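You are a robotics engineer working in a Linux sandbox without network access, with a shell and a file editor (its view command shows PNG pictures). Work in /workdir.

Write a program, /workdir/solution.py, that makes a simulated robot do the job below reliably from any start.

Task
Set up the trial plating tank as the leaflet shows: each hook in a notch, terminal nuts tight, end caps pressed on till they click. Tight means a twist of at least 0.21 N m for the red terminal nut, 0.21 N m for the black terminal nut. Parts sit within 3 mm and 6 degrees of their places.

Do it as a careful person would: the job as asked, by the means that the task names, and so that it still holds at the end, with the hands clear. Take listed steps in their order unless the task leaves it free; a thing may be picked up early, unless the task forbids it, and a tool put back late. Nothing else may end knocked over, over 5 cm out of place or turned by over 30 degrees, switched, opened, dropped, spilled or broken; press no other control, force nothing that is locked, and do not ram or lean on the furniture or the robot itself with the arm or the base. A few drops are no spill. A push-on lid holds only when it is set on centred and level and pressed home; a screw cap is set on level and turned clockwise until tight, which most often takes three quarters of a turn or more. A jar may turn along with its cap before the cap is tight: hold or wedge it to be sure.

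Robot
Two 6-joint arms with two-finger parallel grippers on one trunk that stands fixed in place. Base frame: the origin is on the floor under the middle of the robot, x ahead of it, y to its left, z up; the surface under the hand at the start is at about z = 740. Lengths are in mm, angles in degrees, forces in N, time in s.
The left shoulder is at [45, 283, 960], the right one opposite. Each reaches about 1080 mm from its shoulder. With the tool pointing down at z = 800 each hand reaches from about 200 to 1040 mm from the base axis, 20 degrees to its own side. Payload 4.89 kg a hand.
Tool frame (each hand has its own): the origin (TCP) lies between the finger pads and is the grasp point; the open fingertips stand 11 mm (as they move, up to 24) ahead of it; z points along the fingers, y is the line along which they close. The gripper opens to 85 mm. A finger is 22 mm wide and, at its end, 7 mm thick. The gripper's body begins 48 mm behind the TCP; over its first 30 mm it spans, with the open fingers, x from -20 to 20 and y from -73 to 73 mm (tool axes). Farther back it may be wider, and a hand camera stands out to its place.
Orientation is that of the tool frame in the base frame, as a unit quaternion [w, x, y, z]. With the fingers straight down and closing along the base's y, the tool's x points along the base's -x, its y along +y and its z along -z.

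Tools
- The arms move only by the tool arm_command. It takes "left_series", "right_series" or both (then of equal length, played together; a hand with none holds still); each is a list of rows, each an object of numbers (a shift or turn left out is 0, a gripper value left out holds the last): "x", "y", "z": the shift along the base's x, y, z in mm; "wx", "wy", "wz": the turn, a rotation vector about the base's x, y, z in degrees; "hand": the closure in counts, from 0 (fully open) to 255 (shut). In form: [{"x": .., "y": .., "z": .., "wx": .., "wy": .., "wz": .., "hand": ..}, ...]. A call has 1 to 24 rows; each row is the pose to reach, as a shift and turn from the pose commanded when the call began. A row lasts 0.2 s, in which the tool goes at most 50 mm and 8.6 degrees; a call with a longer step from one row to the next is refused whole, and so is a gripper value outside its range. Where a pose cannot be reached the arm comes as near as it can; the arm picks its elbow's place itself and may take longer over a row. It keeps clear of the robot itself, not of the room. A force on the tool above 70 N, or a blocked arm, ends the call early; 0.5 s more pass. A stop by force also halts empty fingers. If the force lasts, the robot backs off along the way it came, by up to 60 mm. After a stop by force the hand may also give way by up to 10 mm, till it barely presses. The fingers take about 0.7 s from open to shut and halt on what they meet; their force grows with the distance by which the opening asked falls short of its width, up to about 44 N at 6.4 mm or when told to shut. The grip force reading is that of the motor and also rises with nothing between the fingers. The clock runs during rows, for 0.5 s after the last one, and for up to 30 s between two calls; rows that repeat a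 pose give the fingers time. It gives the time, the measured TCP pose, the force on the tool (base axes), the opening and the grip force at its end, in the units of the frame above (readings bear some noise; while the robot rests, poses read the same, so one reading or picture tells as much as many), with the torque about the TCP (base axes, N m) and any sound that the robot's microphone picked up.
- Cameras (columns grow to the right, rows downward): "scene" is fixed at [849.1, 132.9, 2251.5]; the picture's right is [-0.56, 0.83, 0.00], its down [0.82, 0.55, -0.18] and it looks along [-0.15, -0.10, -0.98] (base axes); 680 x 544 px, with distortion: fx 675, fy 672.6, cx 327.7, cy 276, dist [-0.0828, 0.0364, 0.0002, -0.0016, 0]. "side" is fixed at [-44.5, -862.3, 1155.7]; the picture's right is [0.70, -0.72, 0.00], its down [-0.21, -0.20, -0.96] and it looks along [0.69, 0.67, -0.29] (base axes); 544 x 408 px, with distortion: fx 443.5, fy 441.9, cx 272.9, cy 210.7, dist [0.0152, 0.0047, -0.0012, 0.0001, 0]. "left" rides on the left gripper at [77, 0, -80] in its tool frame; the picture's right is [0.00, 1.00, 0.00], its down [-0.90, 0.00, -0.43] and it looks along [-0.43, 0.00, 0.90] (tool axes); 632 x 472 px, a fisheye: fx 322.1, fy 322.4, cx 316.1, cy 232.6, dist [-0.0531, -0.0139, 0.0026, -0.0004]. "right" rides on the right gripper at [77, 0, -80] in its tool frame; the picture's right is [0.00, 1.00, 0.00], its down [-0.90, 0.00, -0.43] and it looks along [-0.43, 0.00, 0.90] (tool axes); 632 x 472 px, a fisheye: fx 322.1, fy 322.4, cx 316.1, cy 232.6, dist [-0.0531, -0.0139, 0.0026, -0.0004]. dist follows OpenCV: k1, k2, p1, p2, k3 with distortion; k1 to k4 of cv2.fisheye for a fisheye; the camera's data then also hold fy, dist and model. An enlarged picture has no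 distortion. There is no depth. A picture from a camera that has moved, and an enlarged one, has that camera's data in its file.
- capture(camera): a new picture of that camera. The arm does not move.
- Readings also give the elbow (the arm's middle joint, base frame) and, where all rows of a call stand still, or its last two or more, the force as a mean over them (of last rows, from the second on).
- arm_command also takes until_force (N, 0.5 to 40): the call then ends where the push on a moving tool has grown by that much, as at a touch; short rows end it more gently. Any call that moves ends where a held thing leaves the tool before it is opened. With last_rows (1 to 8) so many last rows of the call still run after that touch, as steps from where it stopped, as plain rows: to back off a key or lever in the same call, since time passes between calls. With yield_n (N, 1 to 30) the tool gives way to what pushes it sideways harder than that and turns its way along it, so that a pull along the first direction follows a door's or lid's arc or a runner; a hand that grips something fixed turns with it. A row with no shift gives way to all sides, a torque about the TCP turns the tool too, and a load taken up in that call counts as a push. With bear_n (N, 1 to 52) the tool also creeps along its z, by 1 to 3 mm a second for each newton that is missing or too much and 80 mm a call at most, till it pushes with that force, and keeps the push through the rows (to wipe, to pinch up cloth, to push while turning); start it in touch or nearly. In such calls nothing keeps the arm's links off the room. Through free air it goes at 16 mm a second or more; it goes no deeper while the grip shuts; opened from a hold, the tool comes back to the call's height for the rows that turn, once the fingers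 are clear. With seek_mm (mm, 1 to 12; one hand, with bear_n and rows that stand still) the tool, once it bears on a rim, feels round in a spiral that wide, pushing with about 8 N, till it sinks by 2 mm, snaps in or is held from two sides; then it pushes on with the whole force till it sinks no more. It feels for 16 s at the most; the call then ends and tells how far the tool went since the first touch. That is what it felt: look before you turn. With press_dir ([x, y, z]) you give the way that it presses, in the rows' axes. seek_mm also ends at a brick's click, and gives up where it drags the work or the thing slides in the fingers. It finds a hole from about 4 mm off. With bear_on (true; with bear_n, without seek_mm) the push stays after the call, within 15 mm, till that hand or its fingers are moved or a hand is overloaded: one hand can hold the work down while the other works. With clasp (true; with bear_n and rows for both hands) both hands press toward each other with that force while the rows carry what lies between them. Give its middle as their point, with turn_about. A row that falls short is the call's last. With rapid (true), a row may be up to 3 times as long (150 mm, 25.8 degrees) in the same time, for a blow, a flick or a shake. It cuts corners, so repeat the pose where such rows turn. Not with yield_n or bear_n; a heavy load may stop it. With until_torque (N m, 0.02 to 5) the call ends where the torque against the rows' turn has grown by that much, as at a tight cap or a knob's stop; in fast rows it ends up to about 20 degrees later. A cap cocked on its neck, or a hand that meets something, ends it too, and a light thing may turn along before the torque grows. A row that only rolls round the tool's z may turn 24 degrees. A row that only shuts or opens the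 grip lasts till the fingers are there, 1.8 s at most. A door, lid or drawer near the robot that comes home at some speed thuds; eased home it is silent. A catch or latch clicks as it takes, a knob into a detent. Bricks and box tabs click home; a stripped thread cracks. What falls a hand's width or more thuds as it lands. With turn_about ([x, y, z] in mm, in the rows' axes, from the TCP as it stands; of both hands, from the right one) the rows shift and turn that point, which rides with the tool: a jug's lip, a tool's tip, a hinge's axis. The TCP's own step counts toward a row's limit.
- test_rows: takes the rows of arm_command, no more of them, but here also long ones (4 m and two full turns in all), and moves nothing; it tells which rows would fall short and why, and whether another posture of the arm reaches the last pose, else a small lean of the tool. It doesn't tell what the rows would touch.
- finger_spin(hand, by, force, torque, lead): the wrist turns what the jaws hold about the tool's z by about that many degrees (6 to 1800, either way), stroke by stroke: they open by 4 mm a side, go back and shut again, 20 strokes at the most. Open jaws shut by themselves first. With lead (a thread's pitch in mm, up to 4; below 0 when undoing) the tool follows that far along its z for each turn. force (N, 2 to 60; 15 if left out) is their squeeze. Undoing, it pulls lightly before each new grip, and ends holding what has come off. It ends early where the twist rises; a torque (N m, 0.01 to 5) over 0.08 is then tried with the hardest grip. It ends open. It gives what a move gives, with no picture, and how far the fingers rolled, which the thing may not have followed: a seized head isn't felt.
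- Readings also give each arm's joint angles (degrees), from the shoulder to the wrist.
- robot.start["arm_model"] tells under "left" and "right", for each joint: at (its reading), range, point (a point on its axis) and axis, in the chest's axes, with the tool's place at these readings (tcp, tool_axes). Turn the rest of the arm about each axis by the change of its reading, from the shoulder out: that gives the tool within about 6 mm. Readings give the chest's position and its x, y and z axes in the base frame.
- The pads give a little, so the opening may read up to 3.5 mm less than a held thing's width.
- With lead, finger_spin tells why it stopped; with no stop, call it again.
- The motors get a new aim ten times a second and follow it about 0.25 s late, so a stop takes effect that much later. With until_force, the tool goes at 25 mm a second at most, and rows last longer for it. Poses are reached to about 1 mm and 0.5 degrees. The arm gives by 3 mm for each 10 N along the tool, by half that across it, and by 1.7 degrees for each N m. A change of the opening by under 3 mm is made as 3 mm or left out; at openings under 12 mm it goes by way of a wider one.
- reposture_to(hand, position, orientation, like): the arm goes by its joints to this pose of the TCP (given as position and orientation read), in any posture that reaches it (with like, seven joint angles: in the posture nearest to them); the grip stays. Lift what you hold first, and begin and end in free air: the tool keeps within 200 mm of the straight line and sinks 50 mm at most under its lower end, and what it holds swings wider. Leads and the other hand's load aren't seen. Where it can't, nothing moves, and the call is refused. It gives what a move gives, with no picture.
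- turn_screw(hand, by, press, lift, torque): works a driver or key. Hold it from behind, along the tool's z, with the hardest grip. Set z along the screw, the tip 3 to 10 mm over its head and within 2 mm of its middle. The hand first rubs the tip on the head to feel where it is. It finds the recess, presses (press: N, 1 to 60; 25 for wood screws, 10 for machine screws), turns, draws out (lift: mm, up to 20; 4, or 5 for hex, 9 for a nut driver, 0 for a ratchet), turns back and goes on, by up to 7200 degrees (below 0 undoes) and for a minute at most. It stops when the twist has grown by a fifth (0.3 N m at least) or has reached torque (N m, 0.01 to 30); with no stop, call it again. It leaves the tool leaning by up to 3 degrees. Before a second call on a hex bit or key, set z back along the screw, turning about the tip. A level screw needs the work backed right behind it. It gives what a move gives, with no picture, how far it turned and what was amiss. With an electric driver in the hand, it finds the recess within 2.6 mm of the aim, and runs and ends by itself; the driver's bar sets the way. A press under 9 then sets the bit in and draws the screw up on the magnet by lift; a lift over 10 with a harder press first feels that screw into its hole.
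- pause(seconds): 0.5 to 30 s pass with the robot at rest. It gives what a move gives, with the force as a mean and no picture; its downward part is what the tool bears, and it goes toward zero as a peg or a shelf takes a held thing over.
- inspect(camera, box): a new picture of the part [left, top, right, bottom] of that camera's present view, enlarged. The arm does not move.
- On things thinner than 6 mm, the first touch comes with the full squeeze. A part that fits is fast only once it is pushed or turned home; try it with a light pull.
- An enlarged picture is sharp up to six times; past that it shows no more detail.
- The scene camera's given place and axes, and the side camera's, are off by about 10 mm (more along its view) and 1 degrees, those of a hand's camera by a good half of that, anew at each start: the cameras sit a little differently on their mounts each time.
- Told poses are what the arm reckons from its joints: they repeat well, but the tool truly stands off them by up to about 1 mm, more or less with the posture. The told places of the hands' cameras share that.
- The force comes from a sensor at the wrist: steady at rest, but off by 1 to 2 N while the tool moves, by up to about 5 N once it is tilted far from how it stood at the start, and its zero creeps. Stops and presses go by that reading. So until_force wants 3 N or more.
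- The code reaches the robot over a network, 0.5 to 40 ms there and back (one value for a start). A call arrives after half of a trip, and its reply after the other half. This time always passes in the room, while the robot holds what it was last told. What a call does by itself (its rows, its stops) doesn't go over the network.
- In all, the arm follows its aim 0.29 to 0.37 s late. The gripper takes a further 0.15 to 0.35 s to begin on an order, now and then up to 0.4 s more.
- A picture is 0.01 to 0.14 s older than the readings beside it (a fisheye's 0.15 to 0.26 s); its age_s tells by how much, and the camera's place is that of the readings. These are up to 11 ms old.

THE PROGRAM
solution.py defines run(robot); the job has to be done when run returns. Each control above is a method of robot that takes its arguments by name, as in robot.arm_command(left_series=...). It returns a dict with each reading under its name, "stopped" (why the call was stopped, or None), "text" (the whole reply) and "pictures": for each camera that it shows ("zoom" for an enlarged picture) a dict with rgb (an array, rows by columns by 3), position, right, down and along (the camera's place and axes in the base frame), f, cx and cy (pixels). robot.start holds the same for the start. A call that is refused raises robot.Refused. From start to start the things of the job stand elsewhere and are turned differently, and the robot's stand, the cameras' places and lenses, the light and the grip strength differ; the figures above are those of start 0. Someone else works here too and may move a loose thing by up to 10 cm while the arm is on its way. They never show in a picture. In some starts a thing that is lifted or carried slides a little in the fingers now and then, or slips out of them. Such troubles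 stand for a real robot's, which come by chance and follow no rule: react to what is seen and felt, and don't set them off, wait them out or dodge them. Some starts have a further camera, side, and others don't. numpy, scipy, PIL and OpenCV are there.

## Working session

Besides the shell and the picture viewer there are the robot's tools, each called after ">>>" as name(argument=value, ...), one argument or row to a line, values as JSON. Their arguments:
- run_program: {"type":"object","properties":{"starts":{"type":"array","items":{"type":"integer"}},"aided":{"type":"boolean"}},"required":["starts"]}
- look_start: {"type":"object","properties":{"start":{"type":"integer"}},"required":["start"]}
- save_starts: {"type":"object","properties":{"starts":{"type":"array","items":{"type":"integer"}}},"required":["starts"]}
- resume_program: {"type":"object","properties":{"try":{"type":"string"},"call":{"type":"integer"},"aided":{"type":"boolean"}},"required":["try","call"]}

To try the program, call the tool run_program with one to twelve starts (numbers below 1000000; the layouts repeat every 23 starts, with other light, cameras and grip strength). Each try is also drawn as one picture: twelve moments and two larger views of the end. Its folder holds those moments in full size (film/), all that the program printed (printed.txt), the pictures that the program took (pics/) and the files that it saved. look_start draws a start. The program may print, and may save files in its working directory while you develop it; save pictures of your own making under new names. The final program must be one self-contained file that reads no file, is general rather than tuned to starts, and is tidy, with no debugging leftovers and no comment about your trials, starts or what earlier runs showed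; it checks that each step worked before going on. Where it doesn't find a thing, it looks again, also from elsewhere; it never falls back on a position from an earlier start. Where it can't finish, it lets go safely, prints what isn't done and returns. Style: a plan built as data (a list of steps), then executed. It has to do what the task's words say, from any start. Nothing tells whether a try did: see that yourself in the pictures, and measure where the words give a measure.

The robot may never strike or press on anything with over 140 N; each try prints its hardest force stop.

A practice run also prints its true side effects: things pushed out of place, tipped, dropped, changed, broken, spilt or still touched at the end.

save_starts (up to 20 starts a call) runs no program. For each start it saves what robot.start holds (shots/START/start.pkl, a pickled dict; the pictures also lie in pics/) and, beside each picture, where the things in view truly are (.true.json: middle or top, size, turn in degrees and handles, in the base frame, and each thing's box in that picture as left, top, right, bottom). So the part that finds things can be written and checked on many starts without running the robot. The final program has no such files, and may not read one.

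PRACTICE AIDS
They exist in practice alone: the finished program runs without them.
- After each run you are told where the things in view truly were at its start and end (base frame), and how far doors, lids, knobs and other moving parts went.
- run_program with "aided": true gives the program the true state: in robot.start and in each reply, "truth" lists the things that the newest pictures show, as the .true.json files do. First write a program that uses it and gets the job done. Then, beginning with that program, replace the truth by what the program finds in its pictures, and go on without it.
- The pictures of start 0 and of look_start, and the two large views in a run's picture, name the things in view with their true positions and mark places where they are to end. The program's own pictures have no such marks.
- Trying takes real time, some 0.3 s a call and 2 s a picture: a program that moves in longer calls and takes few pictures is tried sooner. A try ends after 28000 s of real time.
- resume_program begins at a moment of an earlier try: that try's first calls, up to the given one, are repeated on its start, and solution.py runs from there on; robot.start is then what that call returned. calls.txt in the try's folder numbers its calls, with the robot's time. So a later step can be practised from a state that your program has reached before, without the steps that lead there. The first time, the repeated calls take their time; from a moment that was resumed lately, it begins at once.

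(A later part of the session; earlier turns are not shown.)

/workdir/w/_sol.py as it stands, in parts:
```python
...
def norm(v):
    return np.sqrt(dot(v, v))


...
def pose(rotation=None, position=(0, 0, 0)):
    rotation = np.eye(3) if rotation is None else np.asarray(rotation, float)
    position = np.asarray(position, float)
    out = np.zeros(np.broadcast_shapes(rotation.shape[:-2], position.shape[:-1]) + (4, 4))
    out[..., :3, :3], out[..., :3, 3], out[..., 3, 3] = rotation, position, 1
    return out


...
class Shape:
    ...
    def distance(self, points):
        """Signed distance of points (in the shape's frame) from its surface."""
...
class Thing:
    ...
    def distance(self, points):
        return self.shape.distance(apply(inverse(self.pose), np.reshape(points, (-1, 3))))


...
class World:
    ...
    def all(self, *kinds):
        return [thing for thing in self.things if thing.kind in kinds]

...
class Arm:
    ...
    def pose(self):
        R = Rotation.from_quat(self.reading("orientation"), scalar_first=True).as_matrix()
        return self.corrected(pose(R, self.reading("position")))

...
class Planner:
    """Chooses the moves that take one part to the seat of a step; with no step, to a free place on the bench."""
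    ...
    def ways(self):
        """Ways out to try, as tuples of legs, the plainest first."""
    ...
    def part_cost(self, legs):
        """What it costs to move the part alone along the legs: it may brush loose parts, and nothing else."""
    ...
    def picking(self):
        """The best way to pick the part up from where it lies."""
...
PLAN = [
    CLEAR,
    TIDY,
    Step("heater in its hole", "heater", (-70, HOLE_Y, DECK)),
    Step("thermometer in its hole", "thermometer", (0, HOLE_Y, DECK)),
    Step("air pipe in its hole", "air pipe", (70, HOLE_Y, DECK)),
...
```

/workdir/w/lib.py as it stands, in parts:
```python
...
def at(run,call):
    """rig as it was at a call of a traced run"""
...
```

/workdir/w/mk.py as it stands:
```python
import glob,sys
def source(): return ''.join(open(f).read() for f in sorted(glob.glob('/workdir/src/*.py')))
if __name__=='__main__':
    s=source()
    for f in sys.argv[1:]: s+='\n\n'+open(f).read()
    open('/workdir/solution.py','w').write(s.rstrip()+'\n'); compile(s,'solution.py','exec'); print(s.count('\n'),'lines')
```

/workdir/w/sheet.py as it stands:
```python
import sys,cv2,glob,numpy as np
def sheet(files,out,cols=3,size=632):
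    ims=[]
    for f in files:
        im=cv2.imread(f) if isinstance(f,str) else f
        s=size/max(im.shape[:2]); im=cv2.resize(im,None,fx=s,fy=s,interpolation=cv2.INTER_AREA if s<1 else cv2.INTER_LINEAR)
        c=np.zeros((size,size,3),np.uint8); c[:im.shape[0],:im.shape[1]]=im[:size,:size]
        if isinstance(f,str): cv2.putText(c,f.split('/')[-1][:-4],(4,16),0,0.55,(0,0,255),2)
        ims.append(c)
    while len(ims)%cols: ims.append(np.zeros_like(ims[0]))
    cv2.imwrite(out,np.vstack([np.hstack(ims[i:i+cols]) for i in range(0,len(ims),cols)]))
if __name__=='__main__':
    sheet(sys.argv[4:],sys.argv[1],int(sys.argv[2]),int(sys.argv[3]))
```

```bash
cd /workdir && cat src/70_grips.py; sed -n 80,140p w/lib.py
```

```text
# ---------------------------------------------------------------------------------------------
# Grips. A hold is the tool's pose in the frame of the part that it holds.
# ---------------------------------------------------------------------------------------------

ALL_ROUND = bearing(np.arange(0, 180, 15))
GAPE, NARROW_GAPE = 14.0, 7.0


def grip_sites(kind):
    """Where a part may be pinched: a point between the pads, the axes along which they may close, the width."""
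    if kind in HANGERS:
        thickness = np.ptp(SHAPES[kind].boxes[-1, :, 1])
        return ([((0, y, z), [EX], 20) for y, z in ((0, 6), (2, -4), (9.7, -14), (9.7, -24))]
                + [((0, 9.8, z), [EX], 38) for z in (-47, -65, -88)]
                + [((0, 0, 0), [EY], 23.4)] + [((0, 9.8, z), [EY], thickness) for z in (-55, -85)])
    if kind in BARS:
        ridges = SHAPES[kind].boxes[3:, :, 0].mean(1)
        return ([((x, 0, 7), [EY], 13.2) for x in (0, -18, 18, -36, 36, -65, 65)]
                + [((x, 0, 7.5), [EZ], 15) for x in ridges])
    if kind in SMALL:
        height, width = SHAPES[kind].bounds[1, 2], 2 * SHAPES[kind].bounds[1, 0]
        return [((0, 0, 0.62 * height), ALL_ROUND, width), ((0, 0, height / 2), [EZ], height)]
    head, rod = {"heater": (26, 13.6), "thermometer": (32, 5.9), "air pipe": (24, 7.8)}[kind]
    return [((0, 0, 18 if kind == "heater" else 9), ALL_ROUND, head)] + [((0, 0, z), ALL_ROUND[::2], rod) for z in (-30, -60)]


def opens_round(shape, holds, opening, margin):
    """At which holds the open fingers get round a shape with that much to spare."""
    balls, free = gripper_balls(opening, True), np.ones(len(holds), bool)
    for back in (0, 10, 22, 45):
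        free[free] = (shape.distance(apply(holds[free] @ shift(z=-back), balls[:, :3])) - balls[:, 3]).min(1) >= margin
    return free


def looseness(kind, holds, width):
    """A cost for each hold, from how little of the pads touches the part; infinite if it cannot be had."""
    shape, tip = SHAPES[kind], finger_reach(width)
    pad = np.array([(x, 0, tip - z) for x in range(-10, 11, 2) for z in np.r_[0.5:8, 9:36:2]])
    touch = np.all([shape.distance(apply(holds, pad + EY * side * (width / 2 - 0.5))) < 0 for side in SIDES], 0)
    weight = touch / np.maximum(touch.sum(1, keepdims=True), 1)
    centre = weight @ pad
    grasp = np.sqrt((weight * norm(pad - centre[:, None]) ** 2).sum(1)) + 0.1
    bite = (touch * (tip - pad[:, 2])).max(1) + 0.1
    lever = norm(apply(inverse(holds), shape.middle[None])[:, 0] - centre)
    cost = 7 / bite + (0.12 if kind in BARS else 0.025) * lever / grasp + 0.08 * np.abs(centre[:, 0])
    cost += 1.5 * (width < 3)
    usable = bite > 2
    usable[usable] = opens_round(shape, holds[usable], width + NARROW_GAPE, 2.5)
    return np.where(usable, cost, np.inf)


@cache
def grips(kind):
    """Holds, their widths and their costs."""
    found = []
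    for anchor, axes, width in grip_sites(kind):
        ways = np.array([(apply(turn(axis, np.arange(0, 360, 15)), [EX if axis[2] else EZ])[:, 0], [axis] * 24) for axis in axes])
        z, y = ways.transpose(1, 0, 2, 3).reshape(2, -1, 3)
        depths = (-2, 1.5, 4, 7) if kind in SMALL + INSTRUMENTS else (0, 2, 3.5, 6, 10)
        holds = np.vstack([pose(frame(z, cross(y, z)), anchor + z * (depth - finger_reach(width))) for depth in depths])
        cost = looseness(kind, holds, width)
        holds, cost = holds[np.isfinite(cost)], cost[np.isfinite(cost)]
        found += [(holds @ turn(EZ, flip), np.full(len(cost), float(width)), cost) for flip in (0, 180)]
    return tuple(np.concatenate(column) for column in zip(*found))


@cache
def attitudes():
    """Rotations of a tool that points anywhere from straight down to nearly level."""
    ways = np.array([bearing(a) * np.sin(t) - EZ * np.cos(t) for t in np.radians(np.arange(0.1, 76, 7.5))
                     for a in spread(0, 360, min(360, 9 / np.sin(t)))])
    R = (pose(frame(ways, (0.6, 0.1, 0.8)))[:, None] @ turn(EZ, np.arange(0, 360, 10)))[..., :3, :3].reshape(-1, 3, 3)
    return R[np.abs(R[:, 2, 1]) < 0.6]


def skewed_grips(part, admits):
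    """Holds, widths and costs as from grips, but with the pads askew to the faces that they pinch.
    The part gives way or jams as they shut, so that these serve only to get it out into the open."""
    shape, found = part.shape, [(np.zeros((0, 4, 4)), [], [])]
    skin, R = shape.surface(0.6), part.pose[:3, :3].T @ attitudes()
    for anchor, axes, width in grip_sites(part.kind) + [((x, 0, 6), [EZ], 12) for x in (-10, 10) if part.kind in HANGERS]:
        axes = np.vstack([axes, np.negative(axes)])
        axes = axes[(R[:, :, 1] @ axes.T).argmax(1)]
        skew = angle_between(axes, R[:, :, 1])
        k = np.nonzero(skew < 47)[0]
        k = k[admits(part.pose @ pose(R[k], anchor) @ shift(z=-16), width)]
        near = np.float32(skin - anchor)[norm(skin - anchor) < 40]
        x, y, z = np.float32(R[k]).transpose(2, 0, 1) @ near.T
        faces = [np.abs(axes[k] @ near.T - side * width / 2) < 0.8 for side in SIDES]
        lever = norm(shape.middle - anchor)
        for aside, depth in itertools.product((-6, 0, 6), (1, 4, 7, 11)):
            inside, well_inside = (np.abs(x - aside) < 11) & (z < depth), np.abs(x - aside) < 9
            ends = [np.where(inside, side * y, -99).max(1) for side in SIDES]
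            bite = np.min([np.where(face & well_inside, depth - z, 0).max(1)
                           * (np.where(face & inside, side * y, -99).max(1) > end - 0.5)
                           for side, face, end in zip(SIDES, faces, ends)], 0)
            good = (bite > 3) & (sum(ends) < 70)
            spans = np.ceil(sum(ends)[good] / 3) * 3
            offsets = np.c_[np.full(len(spans), aside), (ends[1] - ends[0])[good] / 2, depth - finger_reach(spans)]
            found.append((pose(R[k[good]], anchor) @ pose(None, offsets), spans, skew[k[good]] / 15 + 8 / bite[good] + lever / 100))
    return tuple(np.concatenate(column) for column in zip(*found))


def squared(hold, width):
    """The turn, in a part's frame, that sets it square to the pads of a skewed hold."""
    closing, pivot = hold[:3, 1], apply(hold, EZ * (finger_reach(width) - 4))
    axis = np.eye(3)[np.abs(closing).argmax()]
    R = Rotation.align_vectors([closing], [axis * np.sign(axis @ closing)])[0].as_matrix()
    return pose(R, pivot - R @ pivot)


def rests(kind):
    """The ways in which a part lies stable on the bench (which way is down in its frame), and how
    many further moves each of them calls for."""
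    if kind in HANGERS:
        return [((0, -89, -20.5), 0), (EY, 0.3), ((47.5, 0, 9), 0.3), ((-47.5, 0, 9), 0.3)]
    if kind in BARS:
        return [(-EZ, 0), (EZ, 1)]
    around = bearing(np.arange(0, 360, 15))
    if kind in SMALL:
        return [(-EZ, 0), (EZ, 2)] + [(way, 1) for way in around]
    slope = {"heater": 0.068, "thermometer": 0.138, "air pipe": 0.047}[kind]
    return [(way - slope * EZ, 0) for way in around]


@dataclass(eq=False)
class Step:
    """Seat a part of a kind at a place in the tank's frame; steps with no kind clear and tidy the bench."""
    label: str
    kind: str = None
    place: tuple = None

    @property
    def turns(self):
        """How the part may be turned about the vertical."""
        return (0,) if self.kind in HANGERS else (0, 180) if self.kind in BARS + ("heater",) else range(0, 360, 15)

    @property
    def entry(self):
        """How far over its seat the part is quite free."""
        return 125 if self.kind in HANGERS else 100 if self.kind in INSTRUMENTS else POST_TOP - self.place[2]

    @property
    def drops(self):
        """How far over its seat it may be let go."""
        return (0, 3, 6) if self.kind in HANGERS + INSTRUMENTS else (3.5,) if self.kind == "cap" else (0,)


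@dataclass
class Move:
    """What to do next with a part: pick, seat, pass, rest or slide it. The part is to be at the pose,
    and the arm's tool at the hold, its fingers open by gape more than the width."""
    cost: float
    action: str = None
    part: Thing = None
    arm: Arm = None
    pose: np.ndarray = None
    hold: np.ndarray = None
    width: float = 0.0
    gape: float = GAPE
    drop: float = 0.0
    way_out: np.ndarray = None
    skewed: bool = False


NO_MOVE = Move(np.inf)
PASS_COST, REST_COST, HOVER = 2.0, 4.5, 25.0


def tilt_of(tools):
    return angle_between(tools[..., :3, 2], -EZ)


def strain(arm, tools, opening, stand_off, skip):
    """A cost for the tool at each pose, from its tilt and from how near it comes to things and
    to the joints' limits; infinite where it cannot be. A shift by stand_off must be free too, or
    else the way back along the tool."""
    stand_off = -STAND_OFF * tools[:, :3, 2] if stand_off is None else stand_off
    world, q, cost = arm.rig.world, arm.joints(tools), (tilt_of(tools) / 55) ** 2
    cost += np.maximum(0, 1 - np.minimum(q - arm.limits[0], arm.limits[1] - q).min(1) / 15)
    cost[~np.isfinite(cost)] = np.inf
    balls, worst, snagged = gripper_balls(opening, True), np.full(len(tools), 9.0), np.zeros(len(tools), bool)
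    for share in (0, 1, 0.15, 0.4, 0.7):
        k = np.nonzero(np.isfinite(cost))[0]
        there = moved(tools[k], share * np.broadcast_to(stand_off, (len(tools), 3))[k])
        centres = apply(there, balls[:, :3])
        gap = np.where((centres[..., 2] - balls[:, 3]).min(1) < world.top + 0.2, -1.0, 9.0)
        gap[gap > 0] = world.clearance(centres[gap > 0], balls[:, 3], skip, 5, bench=False, clutter=False)
        if share in (0, 1):
            links = arm.clearance(arm.joints(there[gap > 1]), False, opening, skip, links_only=not share)
            gap[gap > 1] = np.where(links > 6, gap[gap > 1], -1)
            snagged[k[gap > 1]] |= world.snags(centres[gap > 1, ::3], balls[::3, 3])
        worst[k] = np.minimum(worst[k], gap)
        cost[worst < 1] = np.inf
    return cost + 0.3 * np.maximum(4.5 - worst, 0) + 2.5 * snagged


def share_well(hold, width, theirs, their_width, margin):
    """Can a gripper come, shut and open at their hold while another has this hold on the same part?"""
    own, fingers, to_own = gripper_balls(width, True), finger_shape(width), inverse(hold) @ theirs
    for gape, back in ((GAPE, 0), (0, 0), (GAPE, 25)):
        balls = gripper_balls(their_width + gape, True)
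        centres = apply(to_own @ shift(z=-back), balls[:, :3])
        if ((fingers.distance(centres) - balls[:, 3]).min() < margin
                or (cdist(centres, own[:, :3]) - balls[:, 3:] - own[:, 3]).min() < margin):
            return False
    return True


def cheapest(moves):
    return min(moves, key=lambda move: move.cost, default=NO_MOVE)


def along_legs(legs):
    """Shifts, about 5 mm apart, along a way."""
    corners = np.cumsum(legs, 0)
    return np.vstack([np.linspace(a, b, int(norm(b - a) / 5) + 2)[1:] for a, b in zip([0 * EZ, *corners], corners)])


class Planner:
    """Chooses the moves that take one part to the seat of a step; with no step, to a free place on the bench."""

    def __init__(self, rig, part, step=None, skewed=False):
        self.rig, self.world, self.part, self.step, self.skewed = rig, rig.world, part, step, skewed
        self.skip, self._takers, self._part_costs = (part,), {}, {}
        self.holds, self.widths, self.costs = skewed_grips(part, self.admits) if skewed else grips(part.kind)
        if part.seat and part.kind in SMALL:
            self.costs = np.where(self.suits(self.holds, self.widths), self.costs, np.inf)

    def admits(self, tools, opening):
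        """A rough test: which tool poses are within reach and not deep in anything."""
        balls, free = gripper_balls(opening), np.any([arm.reaches(tools) for arm in self.rig.arms], 0)
        free[free] = self.world.clearance(apply(tools[free], balls[:, :3]), balls[:, 3], self.skip, 3, clutter=False) > -12
        return free

    # --- what to do with the part in hand

    def seating(self, arm, hold, width):
        """The best way to seat the part with this hold."""
        step = self.step
        if step is None or not self.suits(hold[None], width)[0]:
            return NO_MOVE
        seats = self.world.tank.pose @ shift(*step.place) @ turn(EZ, np.array(step.turns))
        for drop in step.drops:
            tools = moved(seats, drop * EZ) @ hold
            cost = strain(arm, tools, width + 10, (step.entry + HOVER) * EZ, self.skip) + 0.15 * drop
            usable = np.isfinite(cost)
            cost[usable] = np.maximum(cost[usable], strain(arm, tools[usable], width + 10, None, self.skip))
            if np.isfinite(cost).any():
                effort = np.nan_to_num(np.abs(arm.joints(tools)[:, 5])) / 400
                return Move(cost.min(), "seat", self.part, arm, seats[(cost + effort).argmin()], hold, width, drop=drop)
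        return NO_MOVE

    def suits(self, holds, widths):
        """Which holds can seat this kind of part at all."""
        kind, tilt = self.part.kind, tilt_of(holds)
        tips = holds[:, :3, 3] + holds[:, :3, 2] * np.reshape(finger_reach(widths), (-1, 1))
        if kind in SMALL:
            return (tilt < 4) & (tips[:, 2] > 6) & (norm(tips[:, :2]) < (1.8 if kind in NUTS else 6))
        if kind in BARS:
            return (tilt < 50) & (np.abs(holds[:, 1, 1]) > 0.9) & (np.abs(tips[:, 0]) < 45)
        return (tilt < 50) & (tips[:, 2] > (-15 if kind in HANGERS else -4))

    def takers(self, arm):
        """The best ways for an arm to seat the part if it may take it as it likes."""
        if arm not in self._takers:
            options = np.nonzero(self.suits(self.holds, self.widths))[0] if self.step else np.zeros(0, int)
            if len(self.step.turns if self.step else ()) > 2:
                options = options[np.abs(self.holds[options, 1, 1]) > 0.999]
            merit = self.costs[options] + (tilt_of(self.holds[options]) / 55) ** 2
            moves = ((k, self.seating(arm, self.holds[k], self.widths[k])) for k in options[np.argsort(merit)][:240])
            found = ((move.cost + self.costs[k] + self.mistrust(move.hold), move) for k, move in moves if move.action)
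            self._takers[arm] = sorted(itertools.islice(found, 120 if self.part.kind in BARS else 14), key=lambda pair: pair[0])
        return self._takers[arm]

    def passing(self, arm, hold, width, limit):
        """The best way to hand the part to the other arm for seating."""
        rolls = turn(EZ, np.arange(0, 360, 45) if self.step and len(self.step.turns) > 2 else np.zeros(1))
        tries, margin = 0, 1.2 if arm.held else 2.8
        for cost, taker in self.takers(arm.other):
            if cost + PASS_COST >= limit or tries > 5:
                break
            for theirs in rolls @ taker.hold:
                if share_well(hold, width, theirs, taker.width, margin) and share_well(theirs, taker.width, hold, width, margin):
                    tries += 1
                    strain, where = self.meeting(arm, hold, width, theirs, taker.width)
                    if np.isfinite(strain):
                        return Move(cost + PASS_COST + strain, "pass", self.part, arm.other, where, theirs, taker.width)
        return NO_MOVE

    def meeting(self, arm, hold, width, theirs, their_width):
        """Cost and pose of the part at which both arms can have their holds on it."""
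        level = frame(-(hold[:3, 2] + theirs[:3, 2]) + 1e-3, hold[:3, 2] - theirs[:3, 2] + 1e-3 * EX).T
        turns = np.array([turn(EZ, np.arange(0, 360, 20)) @ turn(EX, a) @ turn(EY, b) @ pose(level)
                          for a in (0, -35, 35, -70, 70) for b in (0, -25, 25)]).reshape(-1, 4, 4)
        places = np.array([(max(400, self.world.front + 120) + x, y, self.world.top + z)
                           for x in (0, 100) for y in (0, -150, 150) for z in (170, 280)])
        poses = moved(turns @ shift(*-self.part.shape.middle), places[:, None]).reshape(-1, 4, 4)
        over_tank = (np.abs(apply(inverse(self.world.tank.pose), places)[:, :2]) < (190, 150)).all(1)
        cost = np.repeat((places[:, 2] - self.world.top) / 500 + over_tank, len(turns))
        sides = ((arm, hold, width), (arm.other, theirs, their_width))
        for one, its, _ in sides:
            for tools in (poses @ its, poses @ its @ shift(z=-STAND_OFF)):
                q = one.joints(tools)
                cost += 0.1 * (tilt_of(tools) / 55) ** 2 + np.maximum(0, 1 - np.minimum(q - one.limits[0], one.limits[1] - q).min(1) / 20)
        wrists = [(poses @ its @ shift(z=-TOOL_LENGTH))[:, 1, 3] * one.side for one, its, _ in sides]
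        cost += np.maximum(0, sum(wrists) + 100) / 60 + self.whim(len(cost))
        best = np.argsort(cost)[:min(60, np.isfinite(cost).sum())]
        for k in np.array_split(best, 4):
            if not len(k):
                break
            joints = [one.joints(poses[k] @ its) for one, its, _ in sides]
            (a, a_sizes), (b, b_sizes) = (one.balls(q, size + GAPE, False) for (one, _, size), q in zip(sides, joints))
            apart = norm(a[:, :, None] - b[:, None]) - a_sizes[:, None] - b_sizes
            gap = np.minimum(apart[:, :LINKS].min((1, 2)), apart[:, :, :LINKS].min((1, 2)))
            for one, its, size in sides:
                for back in (0, STAND_OFF):
                    gap = np.minimum(gap, one.clearance(one.joints(poses[k] @ its @ shift(z=-back)), False, size + GAPE, self.skip))
            gap = np.minimum(gap, self.world.clearance(apply(poses[k], self.part.shape.sparse_skin), 0, self.skip))
            if gap.max() > 25:
                return cost[k[(gap > 25).argmax()]], poses[k[(gap > 25).argmax()]]
        return np.inf, None

    @cached_property
    def free_places(self):
        """The two roomiest places near the front of the bench."""
        nearest = max(350, self.world.front + 100)
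        cells = np.array([(nearest + x, y, self.world.top + 8) for x in range(0, 170, 25) for y in range(-500, 500, 25)])
        room = [replace(thing, pose=thing.home).distance(cells) for thing in self.world.things if thing.home is not None]
        room = np.min([*room, self.world.gaps(cells, 0, self.skip, 150, bench=False)], 0)
        merit = room - np.abs(cells[:, :2] - (nearest + 70, 0)) @ (0.1, 0.08)
        first = cells[merit.argmax()]
        return first, cells[(merit - 1e3 * (norm(cells - first) < 180)).argmax()]

    def resting(self, arm, hold, width):
        """The best way to put the part down where it is easy to take up again; at worst just as it hangs."""
        shape, balls, poses, cost = self.part.shape, gripper_balls(width + GAPE, True), [], []
        for down, further in rests(self.part.kind) + [(hold[:3, 2], 3)]:
            lying = pose(frame(-unit(down), (0.6, 0.1, 0.8)).T) @ shift(*-shape.middle)
            lying = moved(lying, EZ * (1 - apply(lying, shape.skin)[:, 2].min()))
            tool = lying @ hold
            rise, slope = max(0, 0.5 + (balls[:, 3] - apply(tool, balls[:, :3])[:, 2]).max()), abs(tool[2, 1])
            if tilt_of(tool) < 78 and slope < 0.7 and rise < 15:
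                poses += [moved(turn(EZ, np.arange(0, 360, 30)) @ lying, (*place[:2], self.world.top + rise))
                          for place in self.free_places]
                futile = self.part.rests * bool(self.step) * (3 if abs(lying[2, 2] - self.part.pose[2, 2]) < 0.3 else 1)
                cost += [REST_COST * (1 + further) + futile + slope + rise / (1 if self.part.kind in SMALL else 8)] * 24
        if not poses:
            return NO_MOVE
        poses, cost = np.vstack(poses), np.array(cost)
        cost += 0.15 * np.maximum(0, 30 - self.world.clearance(apply(poses, shape.sparse_skin), 0, self.skip, bench=False))
        cost += strain(arm, poses @ hold, width + GAPE, None, self.skip) + self.whim(len(cost))
        return Move(cost.min(), "rest", self.part, arm, poses[cost.argmin()], hold, width) if np.isfinite(cost.min()) else NO_MOVE

    def onward(self, arm, hold, width, limit=np.inf):
        """The best next move for an arm that has this hold on the part."""
        best = self.seating(arm, hold, width)
        best = replace(best, cost=best.cost + self.mistrust(hold))
        if min(best.cost, limit) > PASS_COST + 0.5:
            best = cheapest([best, self.passing(arm, hold, width, min(best.cost, limit))])
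        if min(best.cost, limit) > REST_COST:
            best = cheapest([best, self.resting(arm, hold, width)])
        return best

    def mistrust(self, holds):
        """A cost for holds like those that have failed."""
        return sum(1.5 * np.exp(-norm(holds[..., :3, 3] - failed[:3, 3]) / 12) for failed in self.part.failed)

    def whim(self, count):
        """Random costs, so that a move that has not helped is not planned just the same again."""
        return self.rig.random.random(count) * min(len(self.part.failed) + self.part.rests, 4) / 2

    # --- getting the part out

    @cached_property
    def holders(self):
        """The stand or the tank, if the part is an instrument that sticks in one of their holes."""
        rod = apply(self.part.pose, np.linspace(0, self.part.shape.bounds[0, 2], 30)[:, None] * EZ)
        return [thing for thing in self.world.all("stand", "tank") if self.part.kind in INSTRUMENTS and thing.distance(rod).min() < -1.5]

    @cached_property
    def ways(self):
        """Ways out to try, as tuples of legs, the plainest first."""
        lengthwise = self.part.pose[:3, 2] * np.sign(self.part.pose[2, 2])
        if self.holders:
            return [(tuple(lengthwise * 125),)]
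        nearest = min(self.world.all(*FIXTURES), key=lambda fixture: fixture.distance(self.part.middle)[0])
        ways = [[lift * EZ] for lift in (70, 140)] + [[3 * EZ, run * lengthwise, 70 * EZ] for run in (50, 130)]
        ways += [[rise * EZ, run * way, lift * EZ] for run in (12, 40, 90, 160) for rise in (4, 22, 50) for lift in (70, 140)
                 for way in bearing(heading(nearest.pose) + np.arange(0, 360, 30))]
        return [tuple(map(tuple, legs)) for legs in ways]

    def part_cost(self, legs):
        """What it costs to move the part alone along the legs: it may brush loose parts, and nothing else."""
        if legs not in self._part_costs:
            skin, shifts, loose = self.part.skin, along_legs(legs), self.world.loose
            skip, cost = [self.part, *loose, *self.holders], np.inf
            allowed = self.world.clearance(skin, 0, skip, 2, bench=False, clutter=False) - 1
            if (self.world.clearance(skin + shifts[-1], 0, self.skip, 12) > 10
                    and self.world.clearance(skin + shifts[:, None], 0, skip, 2, bench=False, clutter=False).min() > allowed):
                brushed = self.world.clearance(skin + shifts[:, None], 0, [self.part, *self.world.without(*loose)], 2,
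                                               bench=False, clutter=False).min() < -1
                cost = norm(np.array(legs)).sum() / 400 + 0.15 * len(legs) + 2 * brushed
            self._part_costs[legs] = cost
        return self._part_costs[legs]

    def way_out(self, arm, hold, width):
        """Cost and corners (as shifts) of the best way to take the part out into free air."""
        tool, balls, best = self.part.pose @ hold, gripper_balls(width, True), (np.inf, None)
        skip = [self.part, *self.world.loose]
        turned_skin = apply(self.part.pose @ squared(hold, width), self.part.shape.skin) if self.skewed else None
        backward = [] if self.holders else [((0, 0, 5), tuple(-130 * tool[:3, 2]))]
        for number, legs in enumerate(self.ways[:2] + backward + self.ways[2:]):
            if best[0] < 1 + number / 40:
                break
            cost = self.part_cost(legs)
            if cost >= best[0]:
                continue
            shifts = along_legs(legs)
            tools = moved(tool, shifts[::-2])
            if (arm.reaches(tools).all() and arm.clearance(arm.joints(tools[:1]), False, width, self.skip)[0] > 4
                    and self.world.clearance(apply(tools, balls[:, :3]), balls[:, 3], skip, 3, clutter=False).min() > 0.2
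                    and not (self.skewed and self.world.clearance(turned_skin + shifts[shifts[:, 2] > 55, None], 0, skip, 3,
                                                                  bench=False, clutter=False).min(initial=3) < 1)):
                best = cost, np.cumsum(legs, 0)
        return best

    def approaches(self, numbers):
        """Those of the numbered holds at which the open fingers can get: cost, arm, number and gape."""
        options, tools = [], self.part.pose @ self.holds[numbers]
        for arm, width in itertools.product(self.rig.arms, np.unique(self.widths[numbers])):
            k = np.nonzero(self.widths[numbers] == width)[0]
            for gape, extra in ((GAPE, 0), (NARROW_GAPE, 1)):
                cost = strain(arm, tools[k], width + gape, None, self.skip) + self.costs[numbers[k]] + extra
                cost += 3 * np.abs(tools[k, 2, 1]) * (abs(self.part.pose[2, 2]) < 0.3) + self.mistrust(self.holds[numbers[k]])
                options += [(c, arm, j, gape) for c, j in zip(cost, numbers[k]) if np.isfinite(c)]
                k = k[~np.isfinite(cost)]
        return options

    def picking(self):
        """The best way to pick the part up from where it lies."""
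        tools, best, tried, onwards = self.part.pose @ self.holds, NO_MOVE, [], {}
        numbers = np.nonzero((tilt_of(tools) < 80) & (np.abs(tools[:, 2, 1]) < 0.6))[0]
        numbers = numbers[np.argsort(self.costs[numbers] + self.mistrust(self.holds[numbers]))]
        least_onward = np.where(self.suits(self.holds, self.widths), 0, PASS_COST) if self.step else np.full(len(tools), REST_COST)
        for batch in np.array_split(numbers, len(numbers) // 3000 + 1):
            options = [] if best.action else self.approaches(batch)
            for cost, arm, k, gape in sorted(options, key=lambda option: option[0] + least_onward[option[2]]):
                hold, width = self.holds[k], self.widths[k]
                if cost + least_onward[k] >= best.cost or len(tried) > 100:
                    break
                if not opens_round(self.part.shape, hold[None], width + gape, 1)[0] or any(
                        one is arm and dot(hold[:3, :3], other[:3, :3]).min() > 0.99 and norm(hold[:3, 3] - other[:3, 3]) < 9
                        for one, other in tried):
                    continue
                likeness = arm, *inverse(hold)[:3, 2 * (self.part.kind in SMALL):].round(1).flat
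                if likeness not in onwards:
                    onwards[likeness] = self.onward(arm, hold, width, best.cost - cost).cost
                    tried += [(arm, hold)] * bool(np.isfinite(onwards[likeness]))
                if cost + onwards[likeness] < best.cost:
                    extra, way_out = self.way_out(arm, hold, width)
                    best = cheapest([best, Move(cost + onwards[likeness] + extra, "pick", self.part, arm, self.part.pose, hold,
                                                width, gape, way_out=way_out, skewed=self.skewed)])
        return best


        if not c: out.append(f'{k}:MISSING {th["centre"]}'); continue
        t=min(c,key=lambda t:norm(t.middle-th['centre'])); e=norm(t.middle-th['centre']); ti=angle_between(t.pose[:3,2],EZ)-th['tilt']
        if e>3 or abs(ti)>6: out.append(f"{k}{th['centre']} tilt {th['tilt']}: off {e:.0f} {ti:.0f}")
    return out
def surveyof(s): return [d for d in sorted(glob.glob(f'/workdir/runs/01[12]_start{s}'))][-1]
def keyof(start): return '%d_%d_%d'%(start['left_position'][0]*10,start['right_position'][1]*10,start['pictures']['scene']['position'][0]*10)
def world_of(s):
    rig=Rig(FakeRobot(s)); f=f'/workdir/cache/{keyof(rig.robot.start)}.pkl'; S=pickle.load(open(f if os.path.exists(f) else surveyof(s)+'/state.pkl','rb'))
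    for a,c in zip(rig.arms,S['cal']): a.mount,a.zeros=c
    rig.world.things=[Thing(k,SHAPES[k],T,sc) for k,T,sc,_ in S['things']]; rig.world.top=S['top']; rig.world.clutter=cKDTree(S['clutter']); return rig
def place_arm(arm,T,opening=None):
    r=arm.rig.readings=dict(arm.rig.readings); r[arm.name+'_position']=T[:3,3]; r[arm.name+'_orientation']=Rotation.from_matrix(T[:3,:3]).as_quat(scalar_first=True)
    if opening is not None: r[arm.name+'_opening']=opening
def at(run,call):
    """rig as it was at a call of a traced run"""
    d=glob.glob('/workdir/runs/'+run)[0]; rig=Rig(FakeRobot(startof(d))); f=open(d+'/snaps.pkl','rb'); S=None
    while True:
        try: s=pickle.load(f)
        except EOFError: break
        if s['call']>call: break
        if 'things' in s: S=s
        last=s
    base=pickle.load(open(d+'/survey.pkl','rb')); rig.world.top=base['top']; rig.world.clutter=cKDTree(base['clutter'])
    def mk(t): return Thing(t['kind'],SHAPES[t['kind']],t['pose'],t['score'],None if t['seat'] is None else PLAN[t['seat']],False,t['failed'],t['rests'],t['home'])
    rig.world.things=[mk(t) for t in S['things']]; rig.readings=last['readings']
    for a,c,h in zip(rig.arms,base['cal'],last['arms']):
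        a.mount,a.zeros=c; a.held=None if h[0] is None else mk(h[0]); a.grip,a.width,a.firm=h[1:]
    return rig
```

```bash
cd /workdir && cat src/75_room.py src/78_inspect.py src/90_job.py
```

```text
# ---------------------------------------------------------------------------------------------
# Making room for a part that lies too cramped for a plain grip
# ---------------------------------------------------------------------------------------------

HANDLES = {  # where the fingertips go to pinch a fixture from above, the line of closing, the width
    "rack": [((x, y, 103), EY, 14) for x in (0, -45, 45) for y in (-33, 33)] + [((x, 0, 100), EX, 10) for x in (-113, 113)],
    "tank": [((0, -101.4, 106), EY, 5.8), ((0, 81.1, 113), EY, 47.1), ((-126, 0.7, 113), EX, 38), ((126, 0.7, 113), EX, 38)],
}
FAIR, SLIDE_COST = 10.0, 3.0


def sliding(rig, fixture, goal):
    """The best way to slide a fixture to a pose. It had better not sweep anything along."""
    world, way, best = rig.world, goal[:3, 3] - fixture.pose[:3, 3], NO_MOVE
    riders, poses = world.riders(fixture), between(fixture.pose, goal, 10)
    skin, skip = apply(poses, fixture.shape.surface(4)), [fixture, *riders]
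    if (world.clearance(skin, 0, [*skip, *world.loose], 5, bench=False, clutter=False).min() < 2
            or skin[-1, :, 0].min() < min(max(300, world.front + 20), fixture.skin[:, 0].min() - 1) and goal is not fixture.home):
        return NO_MOVE
    swept = sum(fixture.shape.distance(apply(inverse(poses), part.skin)).min() < min(fixture.distance(part.skin).min(), 1) - 1.5
                for part in world.loose if part not in riders)
    cost = SLIDE_COST + norm(way) / 100 + 3 * swept + 5 * world.snags(skin, 3).any() + (fixture.kind == "tank")
    for (tip, axis, width), flip, arm in itertools.product(HANDLES[fixture.kind], SIDES, rig.arms):
        hold = pose(frame(-EZ, cross(flip * axis, -EZ)), tip + EZ * finger_reach(width))
        effort = (strain(arm, fixture.pose[None] @ hold, width + 10, None, [fixture])[0]
                  + strain(arm, poses @ hold, width + 10, None, [*skip, *world.loose]).max()
                  + 5 * (1 - abs(unit(way) @ fixture.pose[:3, :3] @ axis)) + norm(cross(hold[:3, 3], axis)[2:]) / 100)
        best = cheapest([best, Move(cost + effort, "slide", fixture, arm, goal, hold, width, 10)])
    return best


def taking_out(rig, part):
    """The best way to pick a part up just to put it down in the open."""
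    move = Planner(rig, part).picking()
    return move if move.cost < FAIR else cheapest([move, Planner(rig, part, skewed=True).picking()])


def hemmed_in(rig, part):
    """Is a part so near the tank that it cannot be got at, whatever else is taken away?"""
    with rig.world.supposing([other for other in rig.world.loose if other is not part]):
        return rig.world.tank.distance(part.skin).min() < 70 and taking_out(rig, part).cost >= FAIR


def sliding_clear(rig, part, neighbours):
    """The best way to slide the rack or the tank so that a part can be got at, its neighbours aside."""
    world, best = rig.world, NO_MOVE
    slides = [sliding(rig, fixture, fixture.pose @ shift(*distance * way)) for fixture in world.all(*HANDLES)
              if fixture.distance(part.middle)[0] < 300 for way in bearing(np.arange(0, 360, 90)) for distance in (60, 110, 160)]
    for skewed in (False, True):
        for slide in sorted(slides, key=lambda move: move.cost):
            if slide.cost + REST_COST + 2 * skewed < best.cost:
                with world.supposing(neighbours):
                    world.carry(slide.part, slide.pose)
                    after = Planner(rig, part, skewed=skewed).picking().cost
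                best = cheapest([best, replace(slide, cost=slide.cost + after)])
    return best


def making_room(rig, part, waiting=()):
    """The best next move to get a cramped part into the open: take it with a skewed grip, take a
    neighbour away, or slide a fixture. The waiting parts are those that this one is in the way of."""
    world, best = rig.world, taking_out(rig, part)
    if best.cost < FAIR:
        return best
    gaps = {other: other.distance(part.skin).min() for other in world.loose if other is not part and other not in waiting}
    neighbours = sorted((other for other in gaps if gaps[other] < 90), key=gaps.get)
    if neighbours:
        with world.supposing(neighbours):
            alone = taking_out(rig, part).cost
        if alone < best.cost - 1:
            for other in neighbours:
                move = making_room(rig, other, (*waiting, part))
                if move.action:
                    return move
    slide = sliding_clear(rig, part, neighbours)
    return slide if slide.cost < best.cost + 1 else best


def fishing(rig, part, step):
    """The best next move to get a part out of the tank. What bars the way is taken off, the last first."""
    move = Planner(rig, part, step if part.kind == step.kind else None).picking()
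    move = move if move.action else taking_out(rig, part)
    covers = [thing for one in PLAN[::-1] for thing in rig.world.all(*BARS, *SMALL, *HANGERS) if thing.seat is one]
    if move.action or not covers:
        return move
    with rig.world.supposing(covers):
        worthwhile = taking_out(rig, part).action
    return Planner(rig, covers[0]).picking() if worthwhile else NO_MOVE


# ---------------------------------------------------------------------------------------------
# Measuring parts in the fingers and in their seats
# ---------------------------------------------------------------------------------------------

ON_BENCH, LEVEL = (4, 4, 0.7, 1, 1, 5), (4, 4, 0.05, 0.01, 0.01, 1)
CLOSING_IN, PLAIN = (2, 1.2, 0.7, 0.5), 0.33


def some_points(thing, count=40):
    return apply(thing.pose, thing.shape.points[::max(1, len(thing.shape.points) // count)])


def slips(part, pads, views, others):
    """The likeliest poses that a part may have slid and swung to between the pads."""
    steps, thin = np.arange(-12, 13, 3), max(1, len(part.shape.points) // 60)
    shifts = np.array([(x, 0, z) for x in steps for z in steps if np.hypot(x, z) < 13]) @ pads[:3, :3].T
    swings = np.arange(-30, 31, 10) if part.kind in SMALL else np.arange(-60, 61, 4)
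    swung, found = pads @ turn(EY, swings) @ inverse(pads) @ part.pose, np.zeros((len(swings), len(shifts)))
    for (k, T), view in itertools.product(enumerate(swung), views):
        points, tangents = visible_edges(part.shape, T, view, others, thin)
        inner = view.holds(apply(T, points), 60)
        found[k] += np.nan_to_num(glance(points[inner], tangents[inner], moved(T, shifts), view, 1.8)) / (1 + 10 / (inner.sum() + 0.1))
    return distinct(moved(swung[:, None], shifts).reshape(-1, 4, 4)[np.argsort(-found.ravel())], part.shape, 4)


class Inspector:
    """A hand's own camera tells little along its line of sight, so the other hand's looks on from the side."""

    def __init__(self, rig, scout):
        self.rig, self.scout, self.world = rig, scout, rig.world

    def sight(self, arm, part):
        """Is a part still where it was seen? Mends its pose."""
        view = arm.picture(some_points(part), 30)
        T, tally = fit(part.shape, part.pose, [view], self.world.without(part), CLOSING_IN, ON_BENCH)
        there = support(tally) > PLAIN and norm(apply(T, part.shape.middle) - part.middle) < 3
        part.pose = rolled(part.kind, T, [view], self.world.without(part)) if there else part.pose
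        return there

    def unshifted(self, arm):
        """Does the part sit in the fingers as it did, as far as the hand's own camera can tell?"""
        part, view = arm.load, arm.picture(some_points(arm.load), 30)
        T, tally = fit(part.shape, part.pose, [view], self.world.things, CLOSING_IN, (2, 0.7, 1, 1, 3, 1), arm.pose[:3, :3])
        return support(tally) > 0.4 and alike(T, part.pose)

    def post_watcher(self, arm, spot=None):
        """Send the other arm to see the part in this one's hand, and a spot too. Gives the arms that see it."""
        points = frame_points = some_points(arm.load)
        if spot is not None:
            points, frame_points = (np.vstack([points, disc(spot + 2 * EZ, radius)]) for radius in (15, 50))
        own_eye = (arm.pose @ arm.mount)[:3, 3]
        for T in self.scout.viewpoints(arm.other, points, frame_points, 2, [own_eye], (), arm.hand)[0]:
            with suppress(Setback):
                arm.other.travel(T)
                return [arm, arm.other]
        arm.other.park()
        return [arm]

    def pictures(self, arms, part, spot=None):
        points = some_points(part) if spot is None else np.vstack([some_points(part), disc(spot, 45)])
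        return [arm.picture(points, 30) for arm in arms]

    def gauge(self, arm, views, guesses=()):
        """Measure how the part sits in the fingers. Tells whether it was seen."""
        part, others, pads = arm.load, self.world.things, arm.pose @ shift(z=finger_reach(arm.width) - 5)
        slack = (4, 0.7, 4, 1.5, 3, 1.5) if part.kind in SMALL else (8, 1, 8, 10, 20, 10)
        slack = slack if len(views) > 1 else (2, 0.7, 1, 1, 4, 1)
        found = [fit(part.shape, T, views, others, CLOSING_IN, slack, pads[:3, :3], pads[:3, 3])
                 for T in (part.pose, *guesses, *slips(part, pads, views, others))]
        scores = [support(tally) - 0.04 * bool(k) for k, (_, tally) in enumerate(found)]
        if max(scores) > PLAIN:
            arm.grip = inverse(arm.pose) @ rolled(part.kind, found[np.argmax(scores)][0], views, others)
        return max(scores) > PLAIN

    def bar_at(self, step):
        return next((bar for bar in self.world.all(*BARS) if bar.seat and bar.seat.place[1] == step.place[1]), None)

    def base(self, step):
        """What the seat of a step is measured from."""
        return step.kind in HANGERS and self.bar_at(step) or self.world.tank

    def align(self, views, base, spot):
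        """Make the views agree with the first about where a base stands, round a spot. Gives how far
        that is from where it was thought to be, or None if it is not seen."""
        others = self.world.without(base) + [arm.load for arm in self.rig.arms if arm.held]
        T, tally = fit(base.shape, base.pose, views, others, (2.5, 1.5, 0.8, 0.5), LEVEL, pivot=spot)
        if support(tally) < PLAIN:
            return None
        seen = [fit(base.shape, T, [view], others, CLOSING_IN[1:], (1, 1, 0.05, 0.01, 0.01, 0.1), pivot=spot)[0] for view in views]
        for view, its in zip(views, seen):
            view.pose = seen[0] @ inverse(its) @ view.pose
        return seen[0] @ inverse(base.pose)

    def sits(self, T, step):
        """Is this pose of a part well within what is allowed for the place of a step?"""
        local = inverse(self.world.tank.pose @ shift(*step.place)) @ T
        angle = angle_between(local[:3, 2], EZ) if len(step.turns) > 2 else min(differ(local, turn(EZ, a))[1] for a in step.turns)
        return norm(local[:3, 3]) < 2.6 and angle < 5

    def on_post(self, part, step):
        local = inverse(self.world.tank.pose @ shift(*step.place)) @ part.pose
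        return norm(local[:2, 3]) < 3 and local[2, 3] < (4 if part.kind == "cap" else 10) and local[2, 2] > 0.99

    def shows_seated(self, part, views):
        drift = self.align(views, self.base(part.seat), part.pose[:3, 3])
        if drift is None:
            return False
        T, tally = fit(part.shape, drift @ part.pose, views, self.world.without(part), CLOSING_IN, (3, 3, 3, 3, 3, 8),
                       pivot=part.pose[:3, 3])
        T = rolled(part.kind, T, views, self.world.without(part))
        return support(tally) > PLAIN - 0.05 and self.sits(inverse(drift) @ T, part.seat)

    def verify(self, part, views):
        """Is a part in its seat? Looks from further sides if these views leave a doubt; if amiss, it counts as loose."""
        if not self.shows_seated(part, views):
            frame_points = np.vstack([some_points(part), disc(part.pose[:3, 3], 50)])
            if not self.shows_seated(part, self.scout.look(some_points(part), 4, frame_points, (), (part,))):
                part.seat = None
                self.scout.confirm(part)
        return bool(part.seat)

    def review(self):
        """Check again all that merely hangs or stands in its seat."""
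        parts = [part for part in self.world.all(*INSTRUMENTS, *HANGERS) if part.seat]
        tops = np.array([apply(part.pose, (0, 0, part.shape.bounds[1, 2])) for part in parts])
        views = self.scout.look(tops + EZ, 4, some_points(self.world.tank))
        for part in parts:
            self.verify(part, views)


# ---------------------------------------------------------------------------------------------
# The job, in the leaflet's order
# ---------------------------------------------------------------------------------------------

ON_BAR, IN_NOTCH = DECK + BAR_END, DECK + 10.7
CLEAR = Step("parts that lie too near the tank moved into the open while it is empty")
TIDY = Step("whatever was slid aside back in its place")
PLAN = [
    CLEAR,
    TIDY,
    Step("heater in its hole", "heater", (-70, HOLE_Y, DECK)),
    Step("thermometer in its hole", "thermometer", (0, HOLE_Y, DECK)),
    Step("air pipe in its hole", "air pipe", (70, HOLE_Y, DECK)),
    Step("front anode bar", "anode bar", (0, FRONT_Y, DECK)),
    Step("cathode bar", "cathode bar", (0, MIDDLE_Y, DECK)),
    Step("back anode bar", "anode bar", (0, BACK_Y, DECK)),
    Step("front red nut", "red nut", (POST_X, FRONT_Y, ON_BAR)),
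    Step("black nut", "black nut", (-POST_X, MIDDLE_Y, ON_BAR)),
    Step("back red nut", "red nut", (POST_X, BACK_Y, ON_BAR)),
    Step("front end cap", "cap", (-POST_X, FRONT_Y, ON_BAR)),
    Step("middle end cap", "cap", (POST_X, MIDDLE_Y, ON_BAR)),
    Step("back end cap", "cap", (-POST_X, BACK_Y, ON_BAR)),
    *(Step(f"panel at {x} mm", "panel", (x, MIDDLE_Y, IN_NOTCH)) for x in (-60, 0, 60)),
    *(Step(f"{name} anode at {x} mm", "anode", (x, y, IN_NOTCH))
      for name, y in (("front", FRONT_Y), ("back", BACK_Y)) for x in (-40, 40)),
    TIDY,
]


def run(robot):
    rig = Rig(robot)
    scout = Scout(rig)
    worker = Worker(rig, scout)
    try:
        scout.survey()
        for _ in range(3):
            for step in PLAN:
                worker.do(step)
            worker.inspector.review()
            if all(map(worker.done, PLAN)):
                break
    except (Setback, Impasse) as trouble:
        print(f"Stopped early: {trouble}.")
    worker.wind_up()
    left = [step.label for step in PLAN[2:] if not worker.done(step)]
    print(f"Not done: {', '.join(left)}." if left else "The tank is set up.")
```

```bash
cd /workdir && export OMP_NUM_THREADS=1 OPENBLAS_NUM_THREADS=1 && cat > w/t1.py <<'E'
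from lib import *
rig=at('024_start41',344); W=rig.world
nut=min(W.all('red nut'),key=lambda t:norm(t.middle-(545,-372,750)))
print(nut.middle,nut.pose[:3,2])
for t in W.loose:
    if t is not nut and t.distance(nut.skin).min()<30: print(t.kind,t.middle,t.pose[:3,:3].T,t.score,t.distance(nut.skin).min())
P=Planner(rig,nut,PLAN[8]); m=P.picking(); print(m.cost,m.way_out)
for legs in P.ways[:60]: print(np.array(legs).round().tolist(),P.part_cost(legs))
E
python3 w/t1.py 2>&1 | head -70 | cut -c1-200
```

```text
[ 545.19 -371.78  750.49] [ 0.01 -0.01  1.  ]
anode [ 550.98 -413.13  757.92] [[-1.   -0.01  0.  ]
 [ 0.01 -0.44  0.9 ]
 [-0.01  0.9   0.44]] 0.7578518364953807 0.8765173
2.8009603164487844 [[ 0.  0. 70.]]
[[0.0, 0.0, 70.0]] 2.325
[[0.0, 0.0, 140.0]] 2.5
[[0.0, 0.0, 3.0], [1.0, -1.0, 50.0], [0.0, 0.0, 70.0]] 2.7575
[[0.0, 0.0, 3.0], [2.0, -2.0, 130.0], [0.0, 0.0, 70.0]] 2.9574999999999996
[[0.0, 0.0, 4.0], [-0.0, -12.0, -0.0], [0.0, 0.0, 70.0]] 2.665
[[0.0, 0.0, 4.0], [6.0, -10.0, -0.0], [0.0, 0.0, 70.0]] 2.665
[[0.0, 0.0, 4.0], [10.0, -6.0, -0.0], [0.0, 0.0, 70.0]] 2.665
[[0.0, 0.0, 4.0], [12.0, -0.0, -0.0], [0.0, 0.0, 70.0]] 2.665
[[0.0, 0.0, 4.0], [10.0, 6.0, 0.0], [0.0, 0.0, 70.0]] 2.665
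[[0.0, 0.0, 4.0], [6.0, 10.0, 0.0], [0.0, 0.0, 70.0]] 2.665
[[0.0, 0.0, 4.0], [0.0, 12.0, 0.0], [0.0, 0.0, 70.0]] 2.665
[[0.0, 0.0, 4.0], [-6.0, 10.0, 0.0], [0.0, 0.0, 70.0]] 2.665
[[0.0, 0.0, 4.0], [-10.0, 6.0, 0.0], [0.0, 0.0, 70.0]] 2.665
[[0.0, 0.0, 4.0], [-12.0, 0.0, 0.0], [0.0, 0.0, 70.0]] 2.665
[[0.0, 0.0, 4.0], [-10.0, -6.0, 0.0], [0.0, 0.0, 70.0]] 2.665
[[0.0, 0.0, 4.0], [-6.0, -10.0, 0.0], [0.0, 0.0, 70.0]] 2.665
[[0.0, 0.0, 4.0], [-0.0, -12.0, -0.0], [0.0, 0.0, 140.0]] 2.84
[[0.0, 0.0, 4.0], [6.0, -10.0, -0.0], [0.0, 0.0, 140.0]] 2.84
[[0.0, 0.0, 4.0], [10.0, -6.0, -0.0], [0.0, 0.0, 140.0]] 2.84
[[0.0, 0.0, 4.0], [12.0, -0.0, -0.0], [0.0, 0.0, 140.0]] 2.84
[[0.0, 0.0, 4.0], [10.0, 6.0, 0.0], [0.0, 0.0, 140.0]] 2.84
[[0.0, 0.0, 4.0], [6.0, 10.0, 0.0], [0.0, 0.0, 140.0]] 2.84
[[0.0, 0.0, 4.0], [0.0, 12.0, 0.0], [0.0, 0.0, 140.0]] 2.84
[[0.0, 0.0, 4.0], [-6.0, 10.0, 0.0], [0.0, 0.0, 140.0]] 2.84
[[0.0, 0.0, 4.0], [-10.0, 6.0, 0.0], [0.0, 0.0, 140.0]] 2.84
[[0.0, 0.0, 4.0], [-12.0, 0.0, 0.0], [0.0, 0.0, 140.0]] 2.84
[[0.0, 0.0, 4.0], [-10.0, -6.0, 0.0], [0.0, 0.0, 140.0]] 2.84
[[0.0, 0.0, 4.0], [-6.0, -10.0, 0.0], [0.0, 0.0, 140.0]] 2.84
[[0.0, 0.0, 22.0], [-0.0, -12.0, -0.0], [0.0, 0.0, 70.0]] 2.71
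[[0.0, 0.0, 22.0], [6.0, -10.0, -0.0], [0.0, 0.0, 70.0]] 2.71
[[0.0, 0.0, 22.0], [10.0, -6.0, -0.0], [0.0, 0.0, 70.0]] 2.71
[[0.0, 0.0, 22.0], [12.0, -0.0, -0.0], [0.0, 0.0, 70.0]] 2.71
[[0.0, 0.0, 22.0], [10.0, 6.0, 0.0], [0.0, 0.0, 70.0]] 2.71
[[0.0, 0.0, 22.0], [6.0, 10.0, 0.0], [0.0, 0.0, 70.0]] 2.71
[[0.0, 0.0, 22.0], [0.0, 12.0, 0.0], [0.0, 0.0, 70.0]] 2.71
[[0.0, 0.0, 22.0], [-6.0, 10.0, 0.0], [0.0, 0.0, 70.0]] 2.71
[[0.0, 0.0, 22.0], [-10.0, 6.0, 0.0], [0.0, 0.0, 70.0]] 2.71
[[0.0, 0.0, 22.0], [-12.0, 0.0, 0.0], [0.0, 0.0, 70.0]] 2.71
[[0.0, 0.0, 22.0], [-10.0, -6.0, 0.0], [0.0, 0.0, 70.0]] 2.71
[[0.0, 0.0, 22.0], [-6.0, -10.0, 0.0], [0.0, 0.0, 70.0]] 2.71
[[0.0, 0.0, 22.0], [-0.0, -12.0, -0.0], [0.0, 0.0, 140.0]] 2.885
[[0.0, 0.0, 22.0], [6.0, -10.0, -0.0], [0.0, 0.0, 140.0]] 2.885
[[0.0, 0.0, 22.0], [10.0, -6.0, -0.0], [0.0, 0.0, 140.0]] 2.885
[[0.0, 0.0, 22.0], [12.0, -0.0, -0.0], [0.0, 0.0, 140.0]] 2.885
[[0.0, 0.0, 22.0], [10.0, 6.0, 0.0], [0.0, 0.0, 140.0]] 2.885
[[0.0, 0.0, 22.0], [6.0, 10.0, 0.0], [0.0, 0.0, 140.0]] 2.885
[[0.0, 0.0, 22.0], [0.0, 12.0, 0.0], [0.0, 0.0, 140.0]] 2.885
[[0.0, 0.0, 22.0], [-6.0, 10.0, 0.0], [0.0, 0.0, 140.0]] 2.885
[[0.0, 0.0, 22.0], [-10.0, 6.0, 0.0], [0.0, 0.0, 140.0]] 2.885
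[[0.0, 0.0, 22.0], [-12.0, 0.0, 0.0], [0.0, 0.0, 140.0]] 2.885
[[0.0, 0.0, 22.0], [-10.0, -6.0, 0.0], [0.0, 0.0, 140.0]] 2.885
[[0.0, 0.0, 22.0], [-6.0, -10.0, 0.0], [0.0, 0.0, 140.0]] 2.885
[[0.0, 0.0, 50.0], [-0.0, -12.0, -0.0], [0.0, 0.0, 70.0]] 2.7800000000000002
[[0.0, 0.0, 50.0], [6.0, -10.0, -0.0], [0.0, 0.0, 70.0]] 2.7800000000000002
[[0.0, 0.0, 50.0], [10.0, -6.0, -0.0], [0.0, 0.0, 70.0]] 2.7800000000000002
[[0.0, 0.0, 50.0], [12.0, -0.0, -0.0], [0.0, 0.0, 70.0]] 2.7800000000000002
[[0.0, 0.0, 50.0], [10.0, 6.0, 0.0], [0.0, 0.0, 70.0]] 2.7800000000000002
[[0.0, 0.0, 50.0], [6.0, 10.0, 0.0], [0.0, 0.0, 70.0]] 2.7800000000000002
[[0.0, 0.0, 50.0], [0.0, 12.0, 0.0], [0.0, 0.0, 70.0]] 2.7800000000000002
[[0.0, 0.0, 50.0], [-6.0, 10.0, 0.0], [0.0, 0.0, 70.0]] 2.7800000000000002
```

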